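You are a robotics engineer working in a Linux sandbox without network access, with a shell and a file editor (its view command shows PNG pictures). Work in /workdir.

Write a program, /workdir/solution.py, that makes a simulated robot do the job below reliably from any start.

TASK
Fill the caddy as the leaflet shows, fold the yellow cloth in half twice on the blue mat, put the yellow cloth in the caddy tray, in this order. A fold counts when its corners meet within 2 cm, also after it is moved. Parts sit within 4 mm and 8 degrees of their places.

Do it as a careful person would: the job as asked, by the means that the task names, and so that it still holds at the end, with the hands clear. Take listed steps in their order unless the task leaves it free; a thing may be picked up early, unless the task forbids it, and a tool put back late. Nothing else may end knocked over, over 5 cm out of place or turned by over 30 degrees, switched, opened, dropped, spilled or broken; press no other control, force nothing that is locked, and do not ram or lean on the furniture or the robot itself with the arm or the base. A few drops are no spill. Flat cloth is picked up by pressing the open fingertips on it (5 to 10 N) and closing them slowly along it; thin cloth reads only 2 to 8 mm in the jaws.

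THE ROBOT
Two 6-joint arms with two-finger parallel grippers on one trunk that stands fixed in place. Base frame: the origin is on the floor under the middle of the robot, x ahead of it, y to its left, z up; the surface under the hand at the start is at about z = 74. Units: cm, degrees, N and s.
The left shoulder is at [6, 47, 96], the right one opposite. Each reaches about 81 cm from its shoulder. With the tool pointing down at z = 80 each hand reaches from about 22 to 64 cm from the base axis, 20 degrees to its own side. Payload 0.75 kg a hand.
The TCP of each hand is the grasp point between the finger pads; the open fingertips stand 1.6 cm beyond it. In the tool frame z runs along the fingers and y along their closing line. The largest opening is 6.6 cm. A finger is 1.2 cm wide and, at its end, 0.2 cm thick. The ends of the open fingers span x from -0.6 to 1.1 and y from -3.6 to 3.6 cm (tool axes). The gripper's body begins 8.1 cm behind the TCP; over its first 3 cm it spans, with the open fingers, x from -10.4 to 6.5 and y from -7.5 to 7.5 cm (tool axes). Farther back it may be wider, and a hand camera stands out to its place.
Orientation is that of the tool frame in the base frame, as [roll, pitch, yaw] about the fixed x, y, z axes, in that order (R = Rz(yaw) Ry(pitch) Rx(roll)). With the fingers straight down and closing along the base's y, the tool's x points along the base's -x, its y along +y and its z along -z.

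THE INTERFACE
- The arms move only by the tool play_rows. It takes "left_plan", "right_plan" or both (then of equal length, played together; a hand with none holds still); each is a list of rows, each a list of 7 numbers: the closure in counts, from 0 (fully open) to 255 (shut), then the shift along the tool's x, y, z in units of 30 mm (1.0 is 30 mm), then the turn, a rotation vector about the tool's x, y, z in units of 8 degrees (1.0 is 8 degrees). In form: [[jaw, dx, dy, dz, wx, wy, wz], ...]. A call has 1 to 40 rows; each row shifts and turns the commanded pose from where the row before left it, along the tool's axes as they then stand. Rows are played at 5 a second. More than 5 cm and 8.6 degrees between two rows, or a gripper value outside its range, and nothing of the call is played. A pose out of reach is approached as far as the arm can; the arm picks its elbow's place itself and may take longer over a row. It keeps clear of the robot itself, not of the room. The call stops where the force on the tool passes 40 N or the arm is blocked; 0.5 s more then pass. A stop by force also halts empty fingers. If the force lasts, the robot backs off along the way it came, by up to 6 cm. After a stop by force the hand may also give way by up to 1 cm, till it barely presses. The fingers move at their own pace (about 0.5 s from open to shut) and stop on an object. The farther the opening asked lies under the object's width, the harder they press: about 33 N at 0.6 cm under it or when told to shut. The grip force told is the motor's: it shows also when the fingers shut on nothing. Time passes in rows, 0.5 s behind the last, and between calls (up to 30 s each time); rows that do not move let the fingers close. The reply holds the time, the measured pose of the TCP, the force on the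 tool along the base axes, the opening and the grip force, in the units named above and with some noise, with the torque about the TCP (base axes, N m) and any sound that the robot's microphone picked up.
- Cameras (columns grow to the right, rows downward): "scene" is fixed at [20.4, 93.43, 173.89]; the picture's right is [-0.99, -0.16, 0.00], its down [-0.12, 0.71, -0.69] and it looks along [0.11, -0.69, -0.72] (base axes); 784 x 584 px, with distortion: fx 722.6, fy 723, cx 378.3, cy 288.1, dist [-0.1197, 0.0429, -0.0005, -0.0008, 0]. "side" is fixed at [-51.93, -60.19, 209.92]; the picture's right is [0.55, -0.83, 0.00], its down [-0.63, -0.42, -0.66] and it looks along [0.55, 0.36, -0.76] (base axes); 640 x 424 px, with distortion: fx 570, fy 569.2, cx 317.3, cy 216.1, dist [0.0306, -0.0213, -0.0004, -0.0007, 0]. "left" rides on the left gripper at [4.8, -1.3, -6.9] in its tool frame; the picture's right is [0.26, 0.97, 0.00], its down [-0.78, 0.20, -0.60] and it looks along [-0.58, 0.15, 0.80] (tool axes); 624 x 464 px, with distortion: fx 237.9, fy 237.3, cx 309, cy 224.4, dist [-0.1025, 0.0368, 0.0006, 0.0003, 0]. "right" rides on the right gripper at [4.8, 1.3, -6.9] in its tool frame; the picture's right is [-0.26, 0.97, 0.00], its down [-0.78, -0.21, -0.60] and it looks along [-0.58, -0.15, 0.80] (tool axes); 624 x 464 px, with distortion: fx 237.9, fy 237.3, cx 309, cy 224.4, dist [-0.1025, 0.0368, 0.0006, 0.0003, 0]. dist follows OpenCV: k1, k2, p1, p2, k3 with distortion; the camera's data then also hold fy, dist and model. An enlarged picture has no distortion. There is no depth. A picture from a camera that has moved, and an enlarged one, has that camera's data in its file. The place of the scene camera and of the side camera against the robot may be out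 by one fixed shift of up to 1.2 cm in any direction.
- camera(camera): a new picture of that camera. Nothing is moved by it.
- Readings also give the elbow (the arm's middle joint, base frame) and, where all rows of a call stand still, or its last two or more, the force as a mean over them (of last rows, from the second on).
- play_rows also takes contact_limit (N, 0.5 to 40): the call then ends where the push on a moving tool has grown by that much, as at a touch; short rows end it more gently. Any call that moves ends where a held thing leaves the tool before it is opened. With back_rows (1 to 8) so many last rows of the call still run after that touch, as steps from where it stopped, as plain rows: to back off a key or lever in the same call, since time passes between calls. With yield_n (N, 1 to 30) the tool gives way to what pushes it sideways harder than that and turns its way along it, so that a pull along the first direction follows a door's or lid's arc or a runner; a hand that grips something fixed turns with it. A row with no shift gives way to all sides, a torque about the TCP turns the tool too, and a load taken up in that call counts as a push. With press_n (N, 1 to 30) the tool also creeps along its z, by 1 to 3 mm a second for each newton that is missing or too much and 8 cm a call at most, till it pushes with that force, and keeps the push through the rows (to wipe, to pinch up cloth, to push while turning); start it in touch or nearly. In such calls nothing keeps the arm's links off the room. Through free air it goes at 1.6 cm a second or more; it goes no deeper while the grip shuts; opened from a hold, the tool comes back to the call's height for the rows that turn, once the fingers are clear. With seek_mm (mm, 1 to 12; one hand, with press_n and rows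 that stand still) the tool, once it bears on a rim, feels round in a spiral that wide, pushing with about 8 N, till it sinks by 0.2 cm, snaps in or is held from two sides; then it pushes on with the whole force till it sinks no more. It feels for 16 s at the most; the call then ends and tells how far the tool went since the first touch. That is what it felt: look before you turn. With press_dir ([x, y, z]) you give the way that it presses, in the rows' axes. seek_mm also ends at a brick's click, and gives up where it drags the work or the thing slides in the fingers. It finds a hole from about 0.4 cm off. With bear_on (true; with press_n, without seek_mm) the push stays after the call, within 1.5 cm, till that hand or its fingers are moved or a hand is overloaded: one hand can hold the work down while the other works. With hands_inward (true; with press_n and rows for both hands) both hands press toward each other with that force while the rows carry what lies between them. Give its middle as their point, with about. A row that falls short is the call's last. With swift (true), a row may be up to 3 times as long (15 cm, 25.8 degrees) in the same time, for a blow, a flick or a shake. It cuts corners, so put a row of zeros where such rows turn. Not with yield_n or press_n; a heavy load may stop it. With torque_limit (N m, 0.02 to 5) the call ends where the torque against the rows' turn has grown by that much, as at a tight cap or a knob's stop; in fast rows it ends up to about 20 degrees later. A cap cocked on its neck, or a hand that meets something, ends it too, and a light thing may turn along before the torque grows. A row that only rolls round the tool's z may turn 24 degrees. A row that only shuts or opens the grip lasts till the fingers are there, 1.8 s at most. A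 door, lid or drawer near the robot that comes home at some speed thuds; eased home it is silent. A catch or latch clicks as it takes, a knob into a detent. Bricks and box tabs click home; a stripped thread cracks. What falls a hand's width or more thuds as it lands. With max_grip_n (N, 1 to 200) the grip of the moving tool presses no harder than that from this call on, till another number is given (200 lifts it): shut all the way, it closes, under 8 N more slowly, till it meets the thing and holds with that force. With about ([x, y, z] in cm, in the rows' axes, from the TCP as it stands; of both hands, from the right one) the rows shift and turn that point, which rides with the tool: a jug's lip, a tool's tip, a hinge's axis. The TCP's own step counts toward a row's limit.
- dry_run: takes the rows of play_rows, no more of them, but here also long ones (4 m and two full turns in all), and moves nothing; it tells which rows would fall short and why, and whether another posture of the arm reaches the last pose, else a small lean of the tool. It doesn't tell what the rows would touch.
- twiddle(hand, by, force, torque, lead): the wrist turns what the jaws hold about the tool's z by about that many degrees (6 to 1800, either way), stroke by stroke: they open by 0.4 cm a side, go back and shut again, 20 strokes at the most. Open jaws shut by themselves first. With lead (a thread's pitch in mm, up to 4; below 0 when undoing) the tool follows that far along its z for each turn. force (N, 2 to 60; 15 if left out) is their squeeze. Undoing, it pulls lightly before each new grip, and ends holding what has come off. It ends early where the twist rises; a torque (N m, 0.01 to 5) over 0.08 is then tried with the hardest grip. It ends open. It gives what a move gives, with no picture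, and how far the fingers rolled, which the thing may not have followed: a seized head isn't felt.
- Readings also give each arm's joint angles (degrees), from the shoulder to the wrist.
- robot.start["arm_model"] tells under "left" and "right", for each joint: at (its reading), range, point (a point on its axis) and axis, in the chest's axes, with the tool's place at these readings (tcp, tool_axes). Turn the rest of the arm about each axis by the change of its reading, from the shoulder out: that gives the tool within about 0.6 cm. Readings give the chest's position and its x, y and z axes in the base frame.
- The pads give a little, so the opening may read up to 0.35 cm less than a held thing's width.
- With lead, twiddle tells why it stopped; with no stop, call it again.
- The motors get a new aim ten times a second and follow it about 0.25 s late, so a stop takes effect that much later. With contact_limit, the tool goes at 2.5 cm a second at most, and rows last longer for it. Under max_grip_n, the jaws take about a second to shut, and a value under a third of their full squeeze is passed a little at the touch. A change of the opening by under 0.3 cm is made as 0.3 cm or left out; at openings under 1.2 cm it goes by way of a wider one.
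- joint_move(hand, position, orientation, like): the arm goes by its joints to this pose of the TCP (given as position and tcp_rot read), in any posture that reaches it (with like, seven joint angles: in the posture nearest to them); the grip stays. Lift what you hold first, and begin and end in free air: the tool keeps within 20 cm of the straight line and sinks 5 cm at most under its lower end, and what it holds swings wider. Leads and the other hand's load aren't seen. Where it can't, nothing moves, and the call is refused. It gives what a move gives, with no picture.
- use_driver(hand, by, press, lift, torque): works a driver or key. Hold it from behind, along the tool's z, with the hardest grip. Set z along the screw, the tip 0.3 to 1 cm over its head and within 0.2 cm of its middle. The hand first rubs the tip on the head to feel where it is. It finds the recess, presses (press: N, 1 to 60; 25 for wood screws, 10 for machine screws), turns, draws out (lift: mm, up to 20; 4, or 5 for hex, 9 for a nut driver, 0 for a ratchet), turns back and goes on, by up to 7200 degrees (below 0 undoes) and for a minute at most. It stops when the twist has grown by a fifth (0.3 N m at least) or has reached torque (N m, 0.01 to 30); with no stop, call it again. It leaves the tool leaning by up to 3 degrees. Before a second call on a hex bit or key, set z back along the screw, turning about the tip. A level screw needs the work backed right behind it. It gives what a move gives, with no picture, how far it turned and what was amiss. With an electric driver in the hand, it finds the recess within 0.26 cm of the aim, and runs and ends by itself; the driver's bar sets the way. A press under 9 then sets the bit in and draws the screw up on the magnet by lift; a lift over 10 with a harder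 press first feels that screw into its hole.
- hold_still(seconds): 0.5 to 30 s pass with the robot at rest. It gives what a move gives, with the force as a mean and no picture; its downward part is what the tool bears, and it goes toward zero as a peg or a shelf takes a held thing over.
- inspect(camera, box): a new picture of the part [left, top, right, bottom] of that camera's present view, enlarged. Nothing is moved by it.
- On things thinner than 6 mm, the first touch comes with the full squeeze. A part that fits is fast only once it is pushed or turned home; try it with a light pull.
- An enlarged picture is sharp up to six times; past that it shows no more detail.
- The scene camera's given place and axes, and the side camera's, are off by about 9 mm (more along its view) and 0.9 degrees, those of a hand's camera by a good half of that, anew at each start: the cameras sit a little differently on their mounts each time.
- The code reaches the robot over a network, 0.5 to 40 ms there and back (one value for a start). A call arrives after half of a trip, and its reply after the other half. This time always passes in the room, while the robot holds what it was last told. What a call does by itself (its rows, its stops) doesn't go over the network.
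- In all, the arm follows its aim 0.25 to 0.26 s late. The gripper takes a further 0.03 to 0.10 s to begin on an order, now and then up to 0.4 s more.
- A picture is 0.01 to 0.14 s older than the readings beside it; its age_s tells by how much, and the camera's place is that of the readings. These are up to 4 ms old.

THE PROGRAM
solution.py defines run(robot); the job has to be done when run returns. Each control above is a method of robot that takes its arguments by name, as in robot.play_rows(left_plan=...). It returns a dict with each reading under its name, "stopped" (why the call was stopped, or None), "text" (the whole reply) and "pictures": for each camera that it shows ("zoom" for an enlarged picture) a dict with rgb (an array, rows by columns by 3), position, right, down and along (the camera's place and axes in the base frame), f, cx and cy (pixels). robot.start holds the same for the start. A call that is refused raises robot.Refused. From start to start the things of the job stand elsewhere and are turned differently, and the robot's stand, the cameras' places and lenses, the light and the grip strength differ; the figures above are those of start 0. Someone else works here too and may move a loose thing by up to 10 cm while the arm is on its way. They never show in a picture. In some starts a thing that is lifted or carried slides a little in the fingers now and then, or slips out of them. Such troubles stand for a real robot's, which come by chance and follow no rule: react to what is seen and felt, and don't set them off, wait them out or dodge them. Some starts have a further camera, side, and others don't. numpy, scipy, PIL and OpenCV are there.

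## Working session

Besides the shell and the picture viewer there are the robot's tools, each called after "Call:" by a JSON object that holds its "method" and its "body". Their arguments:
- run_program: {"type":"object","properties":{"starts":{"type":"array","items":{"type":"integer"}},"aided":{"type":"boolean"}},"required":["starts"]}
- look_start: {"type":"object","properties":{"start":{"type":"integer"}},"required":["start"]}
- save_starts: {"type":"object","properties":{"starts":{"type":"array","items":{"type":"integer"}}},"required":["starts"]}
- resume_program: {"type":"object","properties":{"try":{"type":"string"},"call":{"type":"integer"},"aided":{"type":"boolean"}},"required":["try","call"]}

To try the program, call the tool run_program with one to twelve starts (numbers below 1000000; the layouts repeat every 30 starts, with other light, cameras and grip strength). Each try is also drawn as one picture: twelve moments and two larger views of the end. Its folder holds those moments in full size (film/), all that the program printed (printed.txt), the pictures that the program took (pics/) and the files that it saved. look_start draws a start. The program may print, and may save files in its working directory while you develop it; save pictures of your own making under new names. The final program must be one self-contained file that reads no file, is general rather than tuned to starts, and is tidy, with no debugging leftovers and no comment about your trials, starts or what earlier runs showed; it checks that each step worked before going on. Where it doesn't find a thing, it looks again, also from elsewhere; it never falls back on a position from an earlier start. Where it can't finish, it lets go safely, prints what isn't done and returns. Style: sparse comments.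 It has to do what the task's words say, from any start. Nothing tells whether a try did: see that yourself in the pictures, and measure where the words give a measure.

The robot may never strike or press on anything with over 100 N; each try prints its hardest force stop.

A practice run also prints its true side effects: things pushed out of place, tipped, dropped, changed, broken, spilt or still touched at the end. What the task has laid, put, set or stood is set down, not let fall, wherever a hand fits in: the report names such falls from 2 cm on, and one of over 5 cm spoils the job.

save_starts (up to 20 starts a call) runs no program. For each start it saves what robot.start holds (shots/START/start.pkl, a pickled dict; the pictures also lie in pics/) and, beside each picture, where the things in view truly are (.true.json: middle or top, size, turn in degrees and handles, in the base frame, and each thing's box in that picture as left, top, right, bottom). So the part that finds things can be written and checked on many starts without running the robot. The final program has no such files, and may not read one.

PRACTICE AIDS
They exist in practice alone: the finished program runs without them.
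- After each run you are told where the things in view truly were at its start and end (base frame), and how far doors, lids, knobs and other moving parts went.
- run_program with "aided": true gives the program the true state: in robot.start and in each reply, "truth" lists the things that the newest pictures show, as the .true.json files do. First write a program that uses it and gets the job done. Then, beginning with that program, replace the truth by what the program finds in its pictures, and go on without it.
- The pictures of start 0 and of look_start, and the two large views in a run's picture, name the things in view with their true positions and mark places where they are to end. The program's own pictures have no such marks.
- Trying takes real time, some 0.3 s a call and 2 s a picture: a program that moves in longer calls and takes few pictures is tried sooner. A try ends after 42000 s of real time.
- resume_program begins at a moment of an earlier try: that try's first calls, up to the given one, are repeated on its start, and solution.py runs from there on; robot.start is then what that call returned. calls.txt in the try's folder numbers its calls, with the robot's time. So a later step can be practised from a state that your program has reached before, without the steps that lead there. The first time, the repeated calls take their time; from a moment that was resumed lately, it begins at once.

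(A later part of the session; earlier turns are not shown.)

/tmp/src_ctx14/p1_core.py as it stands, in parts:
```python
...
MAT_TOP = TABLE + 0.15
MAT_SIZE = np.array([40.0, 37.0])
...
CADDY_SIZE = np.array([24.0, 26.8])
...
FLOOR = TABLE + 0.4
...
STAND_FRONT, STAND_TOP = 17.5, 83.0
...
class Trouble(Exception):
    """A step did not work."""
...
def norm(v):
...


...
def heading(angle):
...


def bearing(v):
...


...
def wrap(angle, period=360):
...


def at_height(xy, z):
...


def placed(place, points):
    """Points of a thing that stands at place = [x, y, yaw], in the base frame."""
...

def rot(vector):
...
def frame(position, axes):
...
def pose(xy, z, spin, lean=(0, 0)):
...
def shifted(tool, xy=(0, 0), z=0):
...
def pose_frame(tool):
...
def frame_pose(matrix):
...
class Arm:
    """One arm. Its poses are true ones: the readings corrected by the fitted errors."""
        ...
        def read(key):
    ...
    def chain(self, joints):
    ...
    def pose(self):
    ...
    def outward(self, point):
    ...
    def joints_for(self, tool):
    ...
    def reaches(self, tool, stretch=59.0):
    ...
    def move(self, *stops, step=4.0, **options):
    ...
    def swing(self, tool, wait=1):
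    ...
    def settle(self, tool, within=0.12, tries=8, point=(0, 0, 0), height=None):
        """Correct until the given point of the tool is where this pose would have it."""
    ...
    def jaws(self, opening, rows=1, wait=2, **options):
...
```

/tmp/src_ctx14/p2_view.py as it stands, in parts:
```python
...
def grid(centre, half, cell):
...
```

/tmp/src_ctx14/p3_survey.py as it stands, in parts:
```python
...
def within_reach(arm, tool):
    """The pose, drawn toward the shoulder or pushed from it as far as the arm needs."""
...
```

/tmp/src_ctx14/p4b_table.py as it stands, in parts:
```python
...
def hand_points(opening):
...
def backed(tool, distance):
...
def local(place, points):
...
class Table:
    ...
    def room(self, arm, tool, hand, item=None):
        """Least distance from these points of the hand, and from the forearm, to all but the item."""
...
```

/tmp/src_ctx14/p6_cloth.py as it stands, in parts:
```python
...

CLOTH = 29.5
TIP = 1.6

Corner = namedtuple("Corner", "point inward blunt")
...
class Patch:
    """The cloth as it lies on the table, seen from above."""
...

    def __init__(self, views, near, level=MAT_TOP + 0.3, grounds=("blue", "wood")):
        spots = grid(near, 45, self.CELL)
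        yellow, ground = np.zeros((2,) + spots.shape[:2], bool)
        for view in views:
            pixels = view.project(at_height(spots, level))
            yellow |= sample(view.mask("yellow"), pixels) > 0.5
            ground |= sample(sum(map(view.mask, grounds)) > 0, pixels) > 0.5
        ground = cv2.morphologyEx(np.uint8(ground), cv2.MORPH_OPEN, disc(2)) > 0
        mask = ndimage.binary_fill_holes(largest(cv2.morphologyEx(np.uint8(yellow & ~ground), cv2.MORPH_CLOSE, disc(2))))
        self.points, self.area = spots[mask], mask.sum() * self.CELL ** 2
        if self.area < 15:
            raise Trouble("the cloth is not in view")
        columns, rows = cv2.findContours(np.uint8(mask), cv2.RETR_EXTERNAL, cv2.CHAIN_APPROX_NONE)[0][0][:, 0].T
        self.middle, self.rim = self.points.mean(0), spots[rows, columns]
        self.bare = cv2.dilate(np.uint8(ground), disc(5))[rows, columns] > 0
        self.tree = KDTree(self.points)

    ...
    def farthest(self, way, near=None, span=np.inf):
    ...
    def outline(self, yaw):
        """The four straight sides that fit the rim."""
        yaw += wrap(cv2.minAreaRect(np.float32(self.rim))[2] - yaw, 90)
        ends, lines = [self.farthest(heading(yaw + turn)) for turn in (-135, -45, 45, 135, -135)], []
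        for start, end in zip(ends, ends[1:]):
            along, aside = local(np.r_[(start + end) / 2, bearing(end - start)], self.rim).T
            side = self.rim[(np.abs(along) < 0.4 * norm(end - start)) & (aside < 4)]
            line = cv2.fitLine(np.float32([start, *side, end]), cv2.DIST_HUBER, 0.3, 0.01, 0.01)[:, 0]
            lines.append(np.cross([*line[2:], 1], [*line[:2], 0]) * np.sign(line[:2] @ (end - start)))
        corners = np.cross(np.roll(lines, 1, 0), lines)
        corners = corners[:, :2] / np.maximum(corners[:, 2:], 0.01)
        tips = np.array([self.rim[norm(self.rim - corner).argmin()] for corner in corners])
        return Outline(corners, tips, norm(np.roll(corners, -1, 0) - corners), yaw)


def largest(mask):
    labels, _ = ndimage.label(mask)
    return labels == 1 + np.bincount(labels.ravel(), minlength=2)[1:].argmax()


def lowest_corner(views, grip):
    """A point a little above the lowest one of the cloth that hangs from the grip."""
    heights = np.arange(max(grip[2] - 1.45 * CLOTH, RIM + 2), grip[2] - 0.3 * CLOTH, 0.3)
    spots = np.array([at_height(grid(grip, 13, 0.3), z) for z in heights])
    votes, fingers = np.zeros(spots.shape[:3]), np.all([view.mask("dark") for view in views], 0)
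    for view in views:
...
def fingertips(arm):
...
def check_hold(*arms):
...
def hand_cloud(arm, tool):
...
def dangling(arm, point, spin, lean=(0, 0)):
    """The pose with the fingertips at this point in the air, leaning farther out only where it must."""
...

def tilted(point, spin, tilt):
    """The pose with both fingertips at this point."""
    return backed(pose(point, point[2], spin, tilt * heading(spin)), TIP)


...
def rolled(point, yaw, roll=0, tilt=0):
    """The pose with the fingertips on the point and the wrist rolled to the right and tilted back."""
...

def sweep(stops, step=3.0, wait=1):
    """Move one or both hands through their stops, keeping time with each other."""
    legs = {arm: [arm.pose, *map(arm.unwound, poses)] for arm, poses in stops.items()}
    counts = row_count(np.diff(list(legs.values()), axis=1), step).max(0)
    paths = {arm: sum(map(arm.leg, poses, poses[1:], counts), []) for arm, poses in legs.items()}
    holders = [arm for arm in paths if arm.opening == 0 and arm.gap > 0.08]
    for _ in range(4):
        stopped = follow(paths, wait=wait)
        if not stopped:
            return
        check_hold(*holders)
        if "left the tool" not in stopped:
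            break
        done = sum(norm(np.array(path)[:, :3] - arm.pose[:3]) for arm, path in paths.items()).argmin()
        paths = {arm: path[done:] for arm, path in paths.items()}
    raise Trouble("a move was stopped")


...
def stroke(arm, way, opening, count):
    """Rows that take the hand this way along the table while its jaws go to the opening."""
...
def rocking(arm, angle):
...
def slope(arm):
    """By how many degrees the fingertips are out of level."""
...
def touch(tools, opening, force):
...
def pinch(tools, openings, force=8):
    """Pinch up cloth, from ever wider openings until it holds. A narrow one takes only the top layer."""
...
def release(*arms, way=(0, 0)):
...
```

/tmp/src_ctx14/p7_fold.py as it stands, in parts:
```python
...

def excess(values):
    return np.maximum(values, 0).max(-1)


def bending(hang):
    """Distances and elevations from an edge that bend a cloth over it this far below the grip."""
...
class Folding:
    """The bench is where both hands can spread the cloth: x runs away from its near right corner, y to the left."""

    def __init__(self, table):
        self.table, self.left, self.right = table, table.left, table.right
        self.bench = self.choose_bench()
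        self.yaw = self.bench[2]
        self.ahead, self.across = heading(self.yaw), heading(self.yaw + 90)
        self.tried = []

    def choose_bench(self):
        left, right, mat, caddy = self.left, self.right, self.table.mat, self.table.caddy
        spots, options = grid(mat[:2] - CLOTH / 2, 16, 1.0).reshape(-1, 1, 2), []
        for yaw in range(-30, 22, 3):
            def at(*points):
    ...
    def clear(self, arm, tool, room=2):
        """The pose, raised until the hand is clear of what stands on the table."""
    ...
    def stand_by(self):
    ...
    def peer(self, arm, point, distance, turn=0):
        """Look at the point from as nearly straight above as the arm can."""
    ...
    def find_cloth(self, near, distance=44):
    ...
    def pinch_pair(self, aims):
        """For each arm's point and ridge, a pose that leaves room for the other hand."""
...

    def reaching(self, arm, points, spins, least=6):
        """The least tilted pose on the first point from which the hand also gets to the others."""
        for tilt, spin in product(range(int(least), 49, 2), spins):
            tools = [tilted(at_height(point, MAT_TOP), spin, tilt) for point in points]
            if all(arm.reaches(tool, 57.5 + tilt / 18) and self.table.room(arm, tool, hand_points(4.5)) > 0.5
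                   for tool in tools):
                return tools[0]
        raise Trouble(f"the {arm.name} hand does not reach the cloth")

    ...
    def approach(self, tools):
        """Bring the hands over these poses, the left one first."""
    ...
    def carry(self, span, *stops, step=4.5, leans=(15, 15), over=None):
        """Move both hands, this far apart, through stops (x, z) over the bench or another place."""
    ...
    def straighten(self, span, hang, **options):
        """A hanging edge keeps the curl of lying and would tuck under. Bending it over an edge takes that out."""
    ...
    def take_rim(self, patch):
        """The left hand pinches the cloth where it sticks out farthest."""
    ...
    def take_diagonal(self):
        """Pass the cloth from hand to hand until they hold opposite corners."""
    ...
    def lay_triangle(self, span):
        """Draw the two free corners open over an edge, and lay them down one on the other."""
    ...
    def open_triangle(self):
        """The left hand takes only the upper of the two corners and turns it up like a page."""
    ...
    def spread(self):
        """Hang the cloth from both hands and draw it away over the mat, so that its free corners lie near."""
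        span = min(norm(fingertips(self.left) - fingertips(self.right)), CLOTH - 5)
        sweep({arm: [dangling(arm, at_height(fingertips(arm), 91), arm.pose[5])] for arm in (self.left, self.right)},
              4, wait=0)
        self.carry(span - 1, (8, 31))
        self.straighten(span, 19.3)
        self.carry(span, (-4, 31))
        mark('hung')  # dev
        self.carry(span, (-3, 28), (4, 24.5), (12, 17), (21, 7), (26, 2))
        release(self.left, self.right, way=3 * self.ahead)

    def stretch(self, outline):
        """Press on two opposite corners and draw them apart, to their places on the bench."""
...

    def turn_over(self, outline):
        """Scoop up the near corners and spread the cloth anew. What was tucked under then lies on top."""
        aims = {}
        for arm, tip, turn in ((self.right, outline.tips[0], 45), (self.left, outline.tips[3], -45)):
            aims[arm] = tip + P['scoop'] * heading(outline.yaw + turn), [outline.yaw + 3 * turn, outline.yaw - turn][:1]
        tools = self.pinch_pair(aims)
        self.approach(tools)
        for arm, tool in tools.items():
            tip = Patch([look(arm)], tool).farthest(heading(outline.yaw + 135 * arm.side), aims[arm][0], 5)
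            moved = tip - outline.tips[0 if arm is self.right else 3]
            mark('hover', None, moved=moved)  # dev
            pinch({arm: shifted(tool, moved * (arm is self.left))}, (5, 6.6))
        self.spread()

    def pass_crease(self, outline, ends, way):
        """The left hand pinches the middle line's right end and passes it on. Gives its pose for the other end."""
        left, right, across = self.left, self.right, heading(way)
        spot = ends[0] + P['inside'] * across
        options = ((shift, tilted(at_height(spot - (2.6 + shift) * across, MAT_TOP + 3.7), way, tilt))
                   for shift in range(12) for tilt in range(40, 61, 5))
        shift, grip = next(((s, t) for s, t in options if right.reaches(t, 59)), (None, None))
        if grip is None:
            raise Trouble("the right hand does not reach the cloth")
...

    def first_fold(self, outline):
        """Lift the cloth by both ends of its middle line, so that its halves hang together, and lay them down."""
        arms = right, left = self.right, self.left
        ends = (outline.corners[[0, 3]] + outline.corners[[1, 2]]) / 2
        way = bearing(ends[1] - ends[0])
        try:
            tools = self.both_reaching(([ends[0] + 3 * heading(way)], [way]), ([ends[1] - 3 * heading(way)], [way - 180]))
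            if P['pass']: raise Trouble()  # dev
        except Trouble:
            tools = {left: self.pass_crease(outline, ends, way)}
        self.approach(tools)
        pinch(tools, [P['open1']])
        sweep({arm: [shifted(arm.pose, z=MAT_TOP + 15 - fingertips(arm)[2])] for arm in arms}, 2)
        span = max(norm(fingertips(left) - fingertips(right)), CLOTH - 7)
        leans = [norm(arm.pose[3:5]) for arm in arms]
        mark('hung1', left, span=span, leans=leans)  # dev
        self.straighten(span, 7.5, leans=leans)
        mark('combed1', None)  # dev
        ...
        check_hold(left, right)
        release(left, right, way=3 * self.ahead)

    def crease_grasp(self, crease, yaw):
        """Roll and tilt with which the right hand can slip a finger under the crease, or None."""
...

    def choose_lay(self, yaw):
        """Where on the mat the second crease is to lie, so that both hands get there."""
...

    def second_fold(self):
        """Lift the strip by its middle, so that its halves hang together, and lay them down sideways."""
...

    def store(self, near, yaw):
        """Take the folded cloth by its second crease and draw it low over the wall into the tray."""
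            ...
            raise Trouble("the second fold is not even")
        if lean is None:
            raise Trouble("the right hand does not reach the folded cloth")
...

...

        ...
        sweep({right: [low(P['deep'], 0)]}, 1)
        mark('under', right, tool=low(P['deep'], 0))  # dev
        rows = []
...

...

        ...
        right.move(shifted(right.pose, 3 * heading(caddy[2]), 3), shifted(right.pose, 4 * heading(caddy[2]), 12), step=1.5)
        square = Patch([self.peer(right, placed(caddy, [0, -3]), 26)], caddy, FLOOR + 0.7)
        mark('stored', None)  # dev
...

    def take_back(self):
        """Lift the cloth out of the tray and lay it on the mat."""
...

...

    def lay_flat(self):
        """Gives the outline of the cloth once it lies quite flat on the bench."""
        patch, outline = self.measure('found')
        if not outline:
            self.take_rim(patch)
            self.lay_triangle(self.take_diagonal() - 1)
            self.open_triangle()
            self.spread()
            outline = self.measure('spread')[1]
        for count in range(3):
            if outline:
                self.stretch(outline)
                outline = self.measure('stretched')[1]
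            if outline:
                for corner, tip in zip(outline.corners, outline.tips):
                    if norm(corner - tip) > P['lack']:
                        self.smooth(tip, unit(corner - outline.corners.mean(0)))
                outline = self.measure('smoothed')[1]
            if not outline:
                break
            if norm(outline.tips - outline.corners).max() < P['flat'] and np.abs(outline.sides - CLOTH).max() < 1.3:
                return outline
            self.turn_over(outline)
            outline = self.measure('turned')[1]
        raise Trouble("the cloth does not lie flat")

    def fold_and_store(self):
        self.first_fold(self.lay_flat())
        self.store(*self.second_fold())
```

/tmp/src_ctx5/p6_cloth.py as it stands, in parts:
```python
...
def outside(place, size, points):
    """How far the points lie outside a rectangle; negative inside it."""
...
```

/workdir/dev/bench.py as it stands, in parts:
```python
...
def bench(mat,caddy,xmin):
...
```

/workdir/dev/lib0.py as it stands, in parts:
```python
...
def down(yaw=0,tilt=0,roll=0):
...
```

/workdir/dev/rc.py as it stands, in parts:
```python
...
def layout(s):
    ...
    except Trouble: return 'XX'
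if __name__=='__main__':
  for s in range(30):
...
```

```bash
cd /workdir; cat dev/ed.py; cat > /tmp/e.py <<'E'
import re
f='/workdir/src/p7_fold.py'; s=open(f).read()
def cut(name, new=''):
    global s
    m=re.search(r'    def %s\(.*?(?=\n    def |\Z)'%name,s,re.S); assert m,name
    s=s[:m.start()]+(new.strip('\n')+'\n' if new else '')+s[m.end()+(0 if new else 1):]
for n in 'stretch smooth both_reaching measure'.split(): cut(n)
cut('__init__','''
    def __init__(self, table):
        self.table, self.left, self.right = table, table.left, table.right
        left, right = self.left, self.right
        self.bench = self.choose_place(
            (CLOTH, CLOTH), [(right, (0, 0), 67), (right, (15, -12), 63), (right, (21, 0), 77),
                             (left, (25, 16), 70), (left, (9, 15), 58)], [(-11, 0), (-10, CLOTH)])
        self.yaw = self.bench[2]
        self.ahead, self.across = heading(self.yaw), heading(self.yaw + 90)
        self.tried = []
''')
cut('choose_bench','''
    def choose_place(self, size, reaches, overhangs):
        """Where a cloth of this size had best have its near right corner.

        Reaches are points that an arm must get to, each with its greatest distance from the shoulder.
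        Overhangs are points that must stay in front of the robot's stand.
        """
        mat, options = self.table.mat, []
        spots = grid(mat[:2] - np.divide(size, 2), 22, 1.0).reshape(-1, 1, 2)
        for yaw in range(-30, 22, 3):
            def at(points):
                return spots + placed(np.array([0, 0, yaw]), points)

            rim = at([(x, y) for x in np.linspace(0, size[0], 5) for y in (0, size[1])])
            off_mat = outside(mat, MAT_SIZE, rim)
            beyond = np.hstack([norm(at([point]) - arm.shoulder[:2]) - most for arm, point, most in reaches])
            lacking = np.hstack([beyond, 24 - norm(rim - self.left.shoulder[:2]), STAND_FRONT - at(overhangs)[..., 0],
                                 2 - outside(self.table.caddy, CADDY_SIZE, rim),
                                 -MAT_SIZE[1] / 2 - local(mat, rim)[..., 1]])
            cost = (20 * np.maximum(lacking, 0).sum(-1) + 0.6 * np.maximum(off_mat + 2, 0).sum(-1)
                    + 0.12 * (np.maximum(beyond + 8, 0) ** 2).sum(-1))
            options.append((cost.min(), *spots[cost.argmin(), 0], yaw))
        return np.array(min(options)[1:])
''')
cut('reaching','''
    def reaching(self, arm, point, spin, tilt):
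        """The pose with the fingertips on the point and about this tilt, or None."""
        tools = (tilted(at_height(point, MAT_TOP), spin, t) for t in sorted(range(5, 49, 2), key=lambda t: abs(t - tilt)))
        return next((t for t in tools if arm.reaches(t, 59.5) and self.table.room(arm, t, hand_points(4.5)) > 0.3), None)
''')
cut('turn_over','''
    def turn_over(self, outline):
        """Scoop up the near corners and spread the cloth anew, so that the far ones hang out."""
        tips = {self.right: outline.tips[0], self.left: outline.tips[3]}
        tools = self.pinch_pair({arm: (tip + P['scoop'] * heading(outline.yaw - 45 * arm.side),
                                       [outline.yaw - (90 + P['angle']) * arm.side]) for arm, tip in tips.items()})
        self.approach(tools)
        pinch({self.right: tools[self.right]}, (5, 6.6))
        tip = Patch([look(self.left)], tips[self.left]).farthest(heading(outline.yaw + 135), tips[self.left], 5)
        pinch({self.left: shifted(tools[self.left], tip - tips[self.left])}, (5, 6.6))
        self.spread()
''')
cut('pass_crease','''
    def pass_crease(self, place):
        """The left hand pinches the middle line's right end and passes it on. Gives the cloth's new place."""
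        left, right = self.left, self.right
        way, across = place[2] + 90, heading(place[2] + 90)
        spot = placed(place, [CREASE, 5.5])
        options = ((shift, tilted(at_height(spot - (2.6 + shift) * across, MAT_TOP + 3.7), way, tilt))
                   for shift in range(12) for tilt in range(40, 61, 5))
        shift, grip = next(((s, t) for s, t in options if right.reaches(t, 59)), (None, None))
        tools = {left: self.reaching(left, spot, way - 180, 6)}
        if grip is None or tools[left] is None:
            raise Trouble("the hands do not reach the cloth")
        self.approach(tools)
        pinch(tools, [4.5])
        offer = tilted(at_height(spot - shift * across, MAT_TOP + 5), way - 180, 35)
        sweep({left: [shifted(tools[left], z=5), offer]}, 1.5)
        grip[:3] += left.pose[:3] - offer[:3]
        right.opening = 5
        right.swing(shifted(grip, -9 * across, 10))
        sweep({right: [shifted(grip, -3 * across, 4), grip]}, 1.5)
        right.settle(grip, 0.25, 3, height=0.3)
        right.jaws(0, rows=4)
        mark('passed', right, gap=[10 * right.gap, 10 * left.gap], shift=shift, tilt=norm(grip[3:5]))  # dev
        check_hold(right)
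        left.jaws(2.5)
        sweep({left: [backed(left.pose, 8)], right: [self.clear(right, shifted(grip, z=-2), 0.8)]}, 2)
        near = placed(place, [6, CLOTH - 5 - shift])
        patch = Patch([self.peer(left, near, 28)], near)
        corner = patch.corner(heading(way + 45))
        mark('edge', None, corner=corner.point, yaw=bearing(corner.inward) + 45)  # dev
        way = (bearing(corner.inward) + 135 + bearing(corner.point - fingertips(right)[:2]) - 25) / 2
        return np.r_[corner.point - CLOTH * heading(way), way - 90]
''')
cut('first_fold','''
    def first_fold(self, place):
        """Lift the cloth by both ends of its middle line, so that its halves hang together, and lay them down.

        The right hand keeps its hold. Gives the place of the strip.
        """
        arms = right, left = self.right, self.left
        tools = {right: self.reaching(right, placed(place, [CREASE, 2.7]), place[2] + 90, 45)}
        if tools[right] is None:
            tools, place = {}, self.pass_crease(place)
        tools[left] = self.reaching(left, placed(place, [CREASE, CLOTH - 3]), place[2] - 90, 25)
        if tools[left] is None:
            raise Trouble("the left hand does not reach the cloth")
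        self.approach(tools)
        pinch(tools, [4.5])
        sweep({arm: [shifted(arm.pose, z=MAT_TOP + 15 - fingertips(arm)[2])] for arm in arms}, 2)
        span, leans = CLOTH - 5.9, [norm(arm.pose[3:5]) for arm in arms]
        mark('hung1', None, span=norm(fingertips(left) - fingertips(right)), leans=leans)  # dev
        self.straighten(span, 7.5, leans=leans)
        strip = self.choose_place((CLOTH / 2, CLOTH), [(right, (12.5, 3), 76), (left, (-12.5, -12.5), 57)], [(-12, -9)])
        self.carry(span, (-10.5, 16), (-7.5, 13), (-1.5, 10), (5.5, 4.5), (9.5, 2), (12.5, 1.5),
                   step=3, leans=leans, over=np.r_[placed(strip, [0, 3]), strip[2]])
        check_hold(left, right)
        release(left, way=3 * heading(strip[2]))
        near = placed(strip, [5, 11])
        patch = Patch([self.peer(left, near, 34)], near)
        corners = [patch.corner(heading(strip[2] + turn)) for turn in (-135, 135, 45)]
        tip, far_tip, end = (corner.point for corner in corners)
        strip = np.r_[tip, bearing(far_tip - tip) - 90]
        sizes = local(strip, fingertips(right))[0] + 2, local(strip, end)[0], norm(far_tip - tip) / 2
        mark('strip', None, sizes=sizes, blunt=[c.blunt for c in corners], tip=tip, far=far_tip)  # dev
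        if np.abs(np.subtract(sizes, CLOTH / 2)).max() > P['even']:
            raise Trouble("the first fold is not even")
        return strip

    def take_corners(self, strip):
        """The left hand humps up the strip's two right corners, slips a finger under them and holds them flat."""
        left, right, yaw = self.left, self.right, strip[2]

        def beneath(depth, z=0):
            tool = flat_hold(at_height(strip[:2] + depth * heading(yaw + 45), MAT_TOP + 0.25 + z), yaw + 90, 0)
            return np.r_[(pose_frame(tool) @ [0, 2, 0, 1])[:3], tool[3:]]

        if not left.reaches(beneath(-1), 60.3) or self.table.room(left, beneath(-1), hand_points(4)) < -0.5:
            raise Trouble("the left hand does not reach the strip's corners")
        aside = rolled(at_height(fingertips(right), MAT_TOP + 2.5), yaw + 90, 25, 45)
        sweep({right: [self.clear(right, reachable(right, aside), 0.8)]})
        tools = {left: tilted(at_height(strip[:2] + 5.5 * heading(yaw + 45), MAT_TOP + 0.2), yaw + 45, -30)}
        for _ in range(2):
            self.approach(tools)
            touch(tools, left.OPEN, 6)
            press({left: rocking(left, slope(left)) + stroke(left, (0, 0), 2.2, 5)}, 6)
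            left.move(shifted(left.pose, z=0.6), wait=1)
            left.opening = 4
            sweep({left: [shifted(left.pose, z=5), beneath(-1, 6), beneath(-1, 1)]})
            left.settle(beneath(-1), 0.25, 3, height=0.15)
            mark('before', left)  # dev
            sweep({left: [beneath(1.9)]}, 0.8)
            mark('under', left)  # dev
            left.jaws(0, rows=5)
            mark('shut', left, gap=10 * left.gap)  # dev
            if left.gap > 0.15:
                return
            left.jaws(4)
            sweep({left: [beneath(-1)]})
        raise Trouble("the left hand does not hold both corners")

    def holding_end(self, corner, way, pitch):
        """Both hands' poses at the strip's end, with its corners here."""
        left, right = self.left, self.right
        panel = rot([0, 0, way]) @ rot([0, pitch, 0])
        roll = np.interp(pitch, (0, 90), (25, 80))
        axes = rot([0, 0, way]) @ rot([0, min(pitch, 110), 0]) @ rot([roll, 0, 0]) @ rot([0, 135, 0])
        grips = corner + panel @ [3.6, -13.2, 0], corner + panel @ [1.8, -1.8, 0]
        tool = self.clear(right, reachable(right, backed(frame_pose(frame(grips[0], axes)), TIP)), 0.8)
        short = at_height(backed(tool, -TIP)[:3] - grips[0], 0)
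        return tool, reachable(left, flat_hold(grips[1] + short, way, pitch))

    def carry_end(self, stops, step):
        rights, lefts = zip(*[self.holding_end(*stop) for stop in stops])
        sweep({self.right: rights, self.left: lefts}, step)
        check_hold(self.left, self.right)

    def second_fold(self, strip):
        """Lift the strip by its end, lay its other half down pointing ahead, and turn the end over onto it."""
        left, right = self.left, self.right
        self.take_corners(strip)
        place = self.choose_place((CLOTH / 2, CLOTH / 2), [(right, (12, 1.5), 71), (left, (25, 25), 62)], [(-10, 0), (-10, 15)])
        start, top, yaw = fingertips(right)[:2], placed(place, [7, -1.5]), place[2]
        stops = []
        for share, z, turned, pitch in ((0.2, 9, 0, 25), (0.5, 18, 0.15, 55), (0.8, 27, 0.45, 80), (1, 33, 0.8, 90)):
            way = (1 - turned) * (strip[2] + 90) + turned * yaw
            grip = start + share * (top - start) - 5 * np.sin(np.pi * share) * right.outward(top)
            stops.append((at_height(grip + 13.2 * heading(way + 90), MAT_TOP + z), way, pitch))
        self.carry_end(stops + [(placed(place, [16, 12, MAT_TOP + 32]), yaw, 90)], 3)
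        mark('hung2', None)  # dev
        self.carry_end([(placed(place, [x, y, MAT_TOP + z]), yaw, pitch) for x, y, z, pitch in
                        ((12, 12, 28, 90), (6, 12, 24, 90), (1, 13, 18.5, 90), (-1, 14, 16, 90), (4, 14.7, 15, 115))], 3.5)
        target = placed(place, [CLOTH / 2, CLOTH / 2])
        corner = Patch([look(left)], target).corner(heading(yaw + 45), target, 8)
        mark('laid', None, corner=corner.point, off=local(np.r_[target, yaw], corner.point), blunt=corner.blunt, turn=wrap(bearing(corner.inward) + 135 - yaw))  # dev
        if corner.blunt > P['blunt']:
            raise Trouble("the strip's free end does not lie flat")
        target = np.r_[corner.point, yaw + 0.7 * np.clip(wrap(bearing(corner.inward) + 135 - yaw), -20, 20)]
        self.carry_end([(placed(target, [x, -0.5, MAT_TOP + z]), target[2], pitch) for x, z, pitch in
                        ((-5.5, 12, 130), (-2, 8, 150), (-0.8, 4.2, 170), (-0.9, 1.5, 180))], 2)
        mark('down', left)  # dev
        left.opening = right.opening = 1.5
        sweep({arm: [arm.pose] * 2 for arm in (left, right)})
        sweep({right: [reachable(right, shifted(right.pose, 1.5 * heading(yaw - 45), 1.5)),
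                       shifted(right.pose, -3 * right.outward(right.pose), 9)],
               left: [reachable(left, shifted(left.pose, out * heading(yaw + 45), z)) for out, z in ((3, 1), (3, 9))]}, 1.5)
        self.stand_by()
        return self.check_square(left, placed(target, [-7, -7]), target[2], MAT_TOP)

    def check_square(self, arm, near, yaw, ground):
        """The middle and yaw of the cloth, if it lies as a square of half its width."""
        outline = Patch([self.peer(arm, near, 26)], near, ground + 0.5).outline(yaw)
        mark('square', None, sides=outline.sides, lack=norm(outline.tips - outline.corners), yaw=outline.yaw)  # dev
        if np.abs(outline.sides - CLOTH / 2).max() > P['square']:
            raise Trouble("the second fold is not even")
        return np.r_[outline.corners.mean(0), outline.yaw]

    def turn_square(self, square):
        """Press on the folded cloth and slide it round until its thick crease faces the right hand."""
        left = self.left
        end = self.choose_lay()
        turn = end[2] + 90 - square[2]
        spin = bearing(left.outward(square)) - turn / 2
        tools = [within_reach(left, tilted(at_height(square + share * (end - square), MAT_TOP + 0.3), spin + share * turn, 0))
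                 for share in np.linspace(0, 1, 16)]
        self.approach({left: tools[0]})
        touch({left: tools[0]}, left.OPEN, 3)
        follow({left: tools[1:]}, press_n=P['slide'], press_dir=[0, 0, 1])
        sweep({left: [shifted(left.pose, z=4)]})
        return self.check_square(left, end, end[2], MAT_TOP)
''')
i=s.index('    def second_fold(self):'); j=s.index('    def store('); s=s[:i]+s[j:]
cut('choose_lay','''
    def choose_lay(self):
        """A middle and yaw for the folded cloth at which the right hand gets under its crease."""
        spots = grid(self.table.mat, 20, 1.0).reshape(-1, 2)
        cost = (np.maximum(outside(self.table.mat, MAT_SIZE, spots) + 10, 0) ** 2
                + np.maximum(norm(spots - self.left.shoulder[:2]) - 54, 0) ** 2
                + 0.3 * np.maximum(norm(spots - self.right.shoulder[:2]) - 72, 0) ** 2
                + 0.3 * np.maximum(16 - outside(self.table.caddy, CADDY_SIZE, spots), 0) ** 2)
        for spot, yaw in product(spots[cost.argsort()[:200]], (-20, -35, -5)):
            if all(self.crease_grasp(spot - x * heading(yaw + 90), yaw) for x in (6.4, 8.4)):
                return np.r_[spot, yaw]
        raise Trouble("no place on the mat suits both hands")
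''')
a=s.index('    def store('); b=s.index('        if lean is None:',a)
s=s[:a]+'''    def store(self, square):
        """Take the folded cloth by its thick crease and draw it low over the wall into the tray."""
        right, caddy, yaw = self.right, self.table.caddy, square[2]
        across = heading(yaw + 90)
        crease = square[:2] - CLOTH / 4 * across
        lean = self.crease_grasp(crease, yaw)
'''+s[b:]
a=s.index("        square = Patch([self.peer(right, placed(caddy"); b=s.index('    def take_back')
s=s[:a]+'''        self.check_square(right, placed(caddy, [0, -3]), caddy[2] + 90, FLOOR)
        mark('stored', None)  # dev
        self.stand_by()

'''+s[b:]
s=s.replace("mark('under', right, tool","mark('scoop', right, tool")
cut('lay_flat','''
    def lay_flat(self):
        """Open the cloth until its near half lies quite flat. Gives the place of its near right corner."""
        patch = self.find_cloth(self.at(13, 14)[:2])
        if patch.area < 0.7 * CLOTH ** 2 or not self.fresh:
            self.take_rim(patch)
            self.lay_triangle(self.take_diagonal() - 1)
            self.open_triangle()
            self.spread()
            patch = self.find_cloth(self.at(11, 14)[:2])
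        for count in range(5):
            outline = patch.outline(self.yaw)
            place, amiss = patch.near_half(outline)
            mark('spread' if count == 0 else 'turned', None, amiss=amiss, place=place, sides=outline.sides, lack=norm(outline.tips - outline.corners), area=patch.area / 8.7)  # dev
            if count and amiss < P['flat']:
                return place
            if patch.area < 0.55 * CLOTH ** 2 or norm(outline.tips[0] - outline.tips[3]) < 18:
                break
            self.fresh = False
            self.turn_over(outline)
            self.fresh = True
            patch = self.find_cloth(self.at(11, 14)[:2])
        raise Trouble("the cloth does not lie flat")
''')
cut('fold_and_store','''
    def fold_and_store(self):
        strip = self.first_fold(self.lay_flat())
        self.store(self.turn_square(self.second_fold(strip)))
''')
s=s.replace("        self.tried = []\n","        self.tried, self.fresh = [], True\n")
s=s.replace('''def excess(values):
    return np.maximum(values, 0).max(-1)


''','')
s=s.replace("(21, 7), (26, 2))","(21, 7), (P['end'], 2))")
open(f,'w').write(s)

f='/workdir/src/p6_cloth.py'; s=open(f).read()
s=s.replace("CLOTH = 29.5\n","CLOTH = 29.5\nCREASE = CLOTH / 2 + 0.3\n")
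s=s.replace('''corners, -1, 0) - corners), yaw)
''','''corners, -1, 0) - corners), yaw)

    def near_half(self, outline):
        """The near right corner's place, and how far the near half's rim is from that of a flat cloth."""
        right, left = outline.corners[[0, 3]]
        place = np.r_[right, bearing(left - right) - 90]
        rim = local(place, self.rim)
        x, y = rim[rim[:, 0] < CREASE + 2.5].T
        middle = np.percentile(y, (15, 85)).mean()
        off = np.minimum(np.abs(x), np.abs(np.abs(y - middle) - CLOTH / 2))
        place[:2] = placed(place, [0, middle - CLOTH / 2])
        return place, max(np.percentile(off, 98), *norm(outline.tips - outline.corners)[[0, 3]])
''')
s=s.replace('''def tilted(point''','''def reachable(arm, tool):
    return dangling(arm, backed(tool, -TIP)[:3], tool[5], tool[3:5])


def tilted(point''')
s=s.replace('''def sweep(stops''','''def flat_hold(point, way, pitch):
    """The left hand's pose on the corner of a strip that runs this way and whose end is pitched up."""
    axes = rot([0, 0, way]) @ rot([0, pitch, 0]) @ rot([0, 0, -45]) @ rot([0, 40 * (1 - pitch / 90), 0])
    return backed(frame_pose(frame(point, axes[:, [1, 2, 0]])), TIP)


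def sweep(stops''')
s=s.replace('''        if not stopped:
            return
        check_hold(*holders)
        if "left the tool" not in stopped:''','''        if not stopped and all(norm(arm.pose[:3] - path[-1][:3]) < 5 for arm, path in paths.items()):
            return
        check_hold(*holders)
        if "left the tool" not in (stopped or ""):
            mark('short', None, why=stopped, off=[arm.pose - path[-1] for arm, path in paths.items()])  # dev''')
open(f,'w').write(s)
E
python3 /tmp/e.py
cat > dev/fake.py <<'E'
# kinematic dry run of the folding on all layouts
exec(open('/workdir/dev/rc.py').read().split("if __name__")[0])
S=dict(poly=None,tag='',log={},F=None,place=[])
def put(a,t): a.joints=a.joints_for(t); a.reading=a.chain(a.joints)
def worst(k,v):
    d=S['log'].setdefault(S['tag'],{}); d[k]=min(d.get(k,99),v)
def follow(paths,wait=0,**o):
    F=S['F']
    for i in range(len(next(iter(paths.values())))):
        for a,p in paths.items():
            t=p[i]; j=a.joints_for(t); n=a.name[0].upper()
            worst(n+'far',60.7-a.stretch(t)); worst(n+'near',a.stretch(t)-20); worst(n+'lim',min(173-abs(j[3]),173-abs(j[5]),124-j[4])); worst(n+'jump',60-np.abs(j-a.joints).max())
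            worst(n+'room',F.table.room(a,t,hand_points(a.opening))+.3); put(a,t)
        if norm(F.left.pose[:3]-F.right.pose[:3])<35 and (i%2==0): worst('hands',KDTree(hand_cloud(F.left,F.left.pose)).query(hand_cloud(F.right,F.right.pose)[120:])[0].min()-1)
def play(a,rows,**o): a.gap=.25 if a.opening==0 else a.opening; return {'stopped':None}
Arm.play=play
def press(plans,force):
    for a in plans: play(a,[])
class FV:
    def project(s,p): return (p[...,:2]+[0,60])*5
    def mask(s,n):
        m=cv2.fillPoly(np.zeros((700,500),np.uint8),[np.int32(s.project(S['poly']))],1)>0
        return m if n=='yellow' else ~m
def look(a): return FV()
def mark(tag,arm=None,**k):
    if tag not in('pressed','pinched'): S['tag']=tag
def rect(p,x,y): S['poly']=placed(p,[(0,0),(x,0),(x,y),(0,y)])
cp=Folding.choose_place
def choose_place(s,size,*a):
    p=cp(s,size,*a); rect(p+S['err'],*size); S['place'].append('%d,%d,%d/%.0f'%(*p,outside(s.table.mat,MAT_SIZE,placed(p,[(0,0),(size[0],0),size,(0,size[1])])).max())); return p
Folding.choose_place=choose_place
cl=Folding.choose_lay
def choose_lay(s):
    p=cl(s); rect(np.r_[placed(p,[-7.4,-7.4]),p[2]],14.75,14.75); S['place'].append('%d,%d,%d'%tuple(p)); return p
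Folding.choose_lay=choose_lay
P.update(even=9,blunt=99,square=99,slide=3,angle=45,end=26)
if __name__=='__main__':
  for n in map(int,sys.argv[1:]) if len(sys.argv)>1 else range(30):
    S.update(log={},place=[],tag='flip',err=np.zeros(3)); F,L,R=layout(n); S['F']=F; why=''
    try:
        p=F.find_cloth(F.at(11,14)[:2]); S['log']={}; F.turn_over(p.outline(F.yaw)); p=F.find_cloth(F.at(11,14)[:2]); S['tag']='f1'
        F.store(F.turn_square(F.second_fold(F.first_fold(p.near_half(p.outline(F.yaw))[0]))))
    except Trouble as e: why='!%s %s'%(S['tag'],e)
    print(n,*S['place'],*['%s:%s%.0f'%(t,k,v) for t,d in S['log'].items() for k,v in d.items() if v<0],why,flush=True)
E
time python3 dev/fake.py 25 20 8 4
```

```text
def ed(f,*pairs):
    f='/workdir/'+f; s=open(f).read()
    for a,b in zip(pairs[::2],pairs[1::2]):
        if isinstance(a,tuple):
            i=s.index(a[0]); j=s.index(a[1],i) if a[1] else len(s); s=s[:i]+b+s[j:]
        else:
            assert s.count(a)==1,(s.count(a),a); s=s.replace(a,b)
    open(f,'w').write(s)
25 31,8,-9/-2 31,9,-15/-2 31,8,-6/-2 41,16,-20 hung:Lfar-2 
20 30,-9,3/-2 32,-1,-30/1 29,3,-3/-2 40,7,-20 strip:Lfar-1 
8 28,16,-3/3 !flip the right hand does not reach the cloth
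4 27,17,-3/3 30,16,0/1 26,23,-30/1 shut:Lroom-0 !hung2 the right hand cannot hold the cloth there
real	0m6.733s
user	0m6.809s
sys	0m0.108s
```

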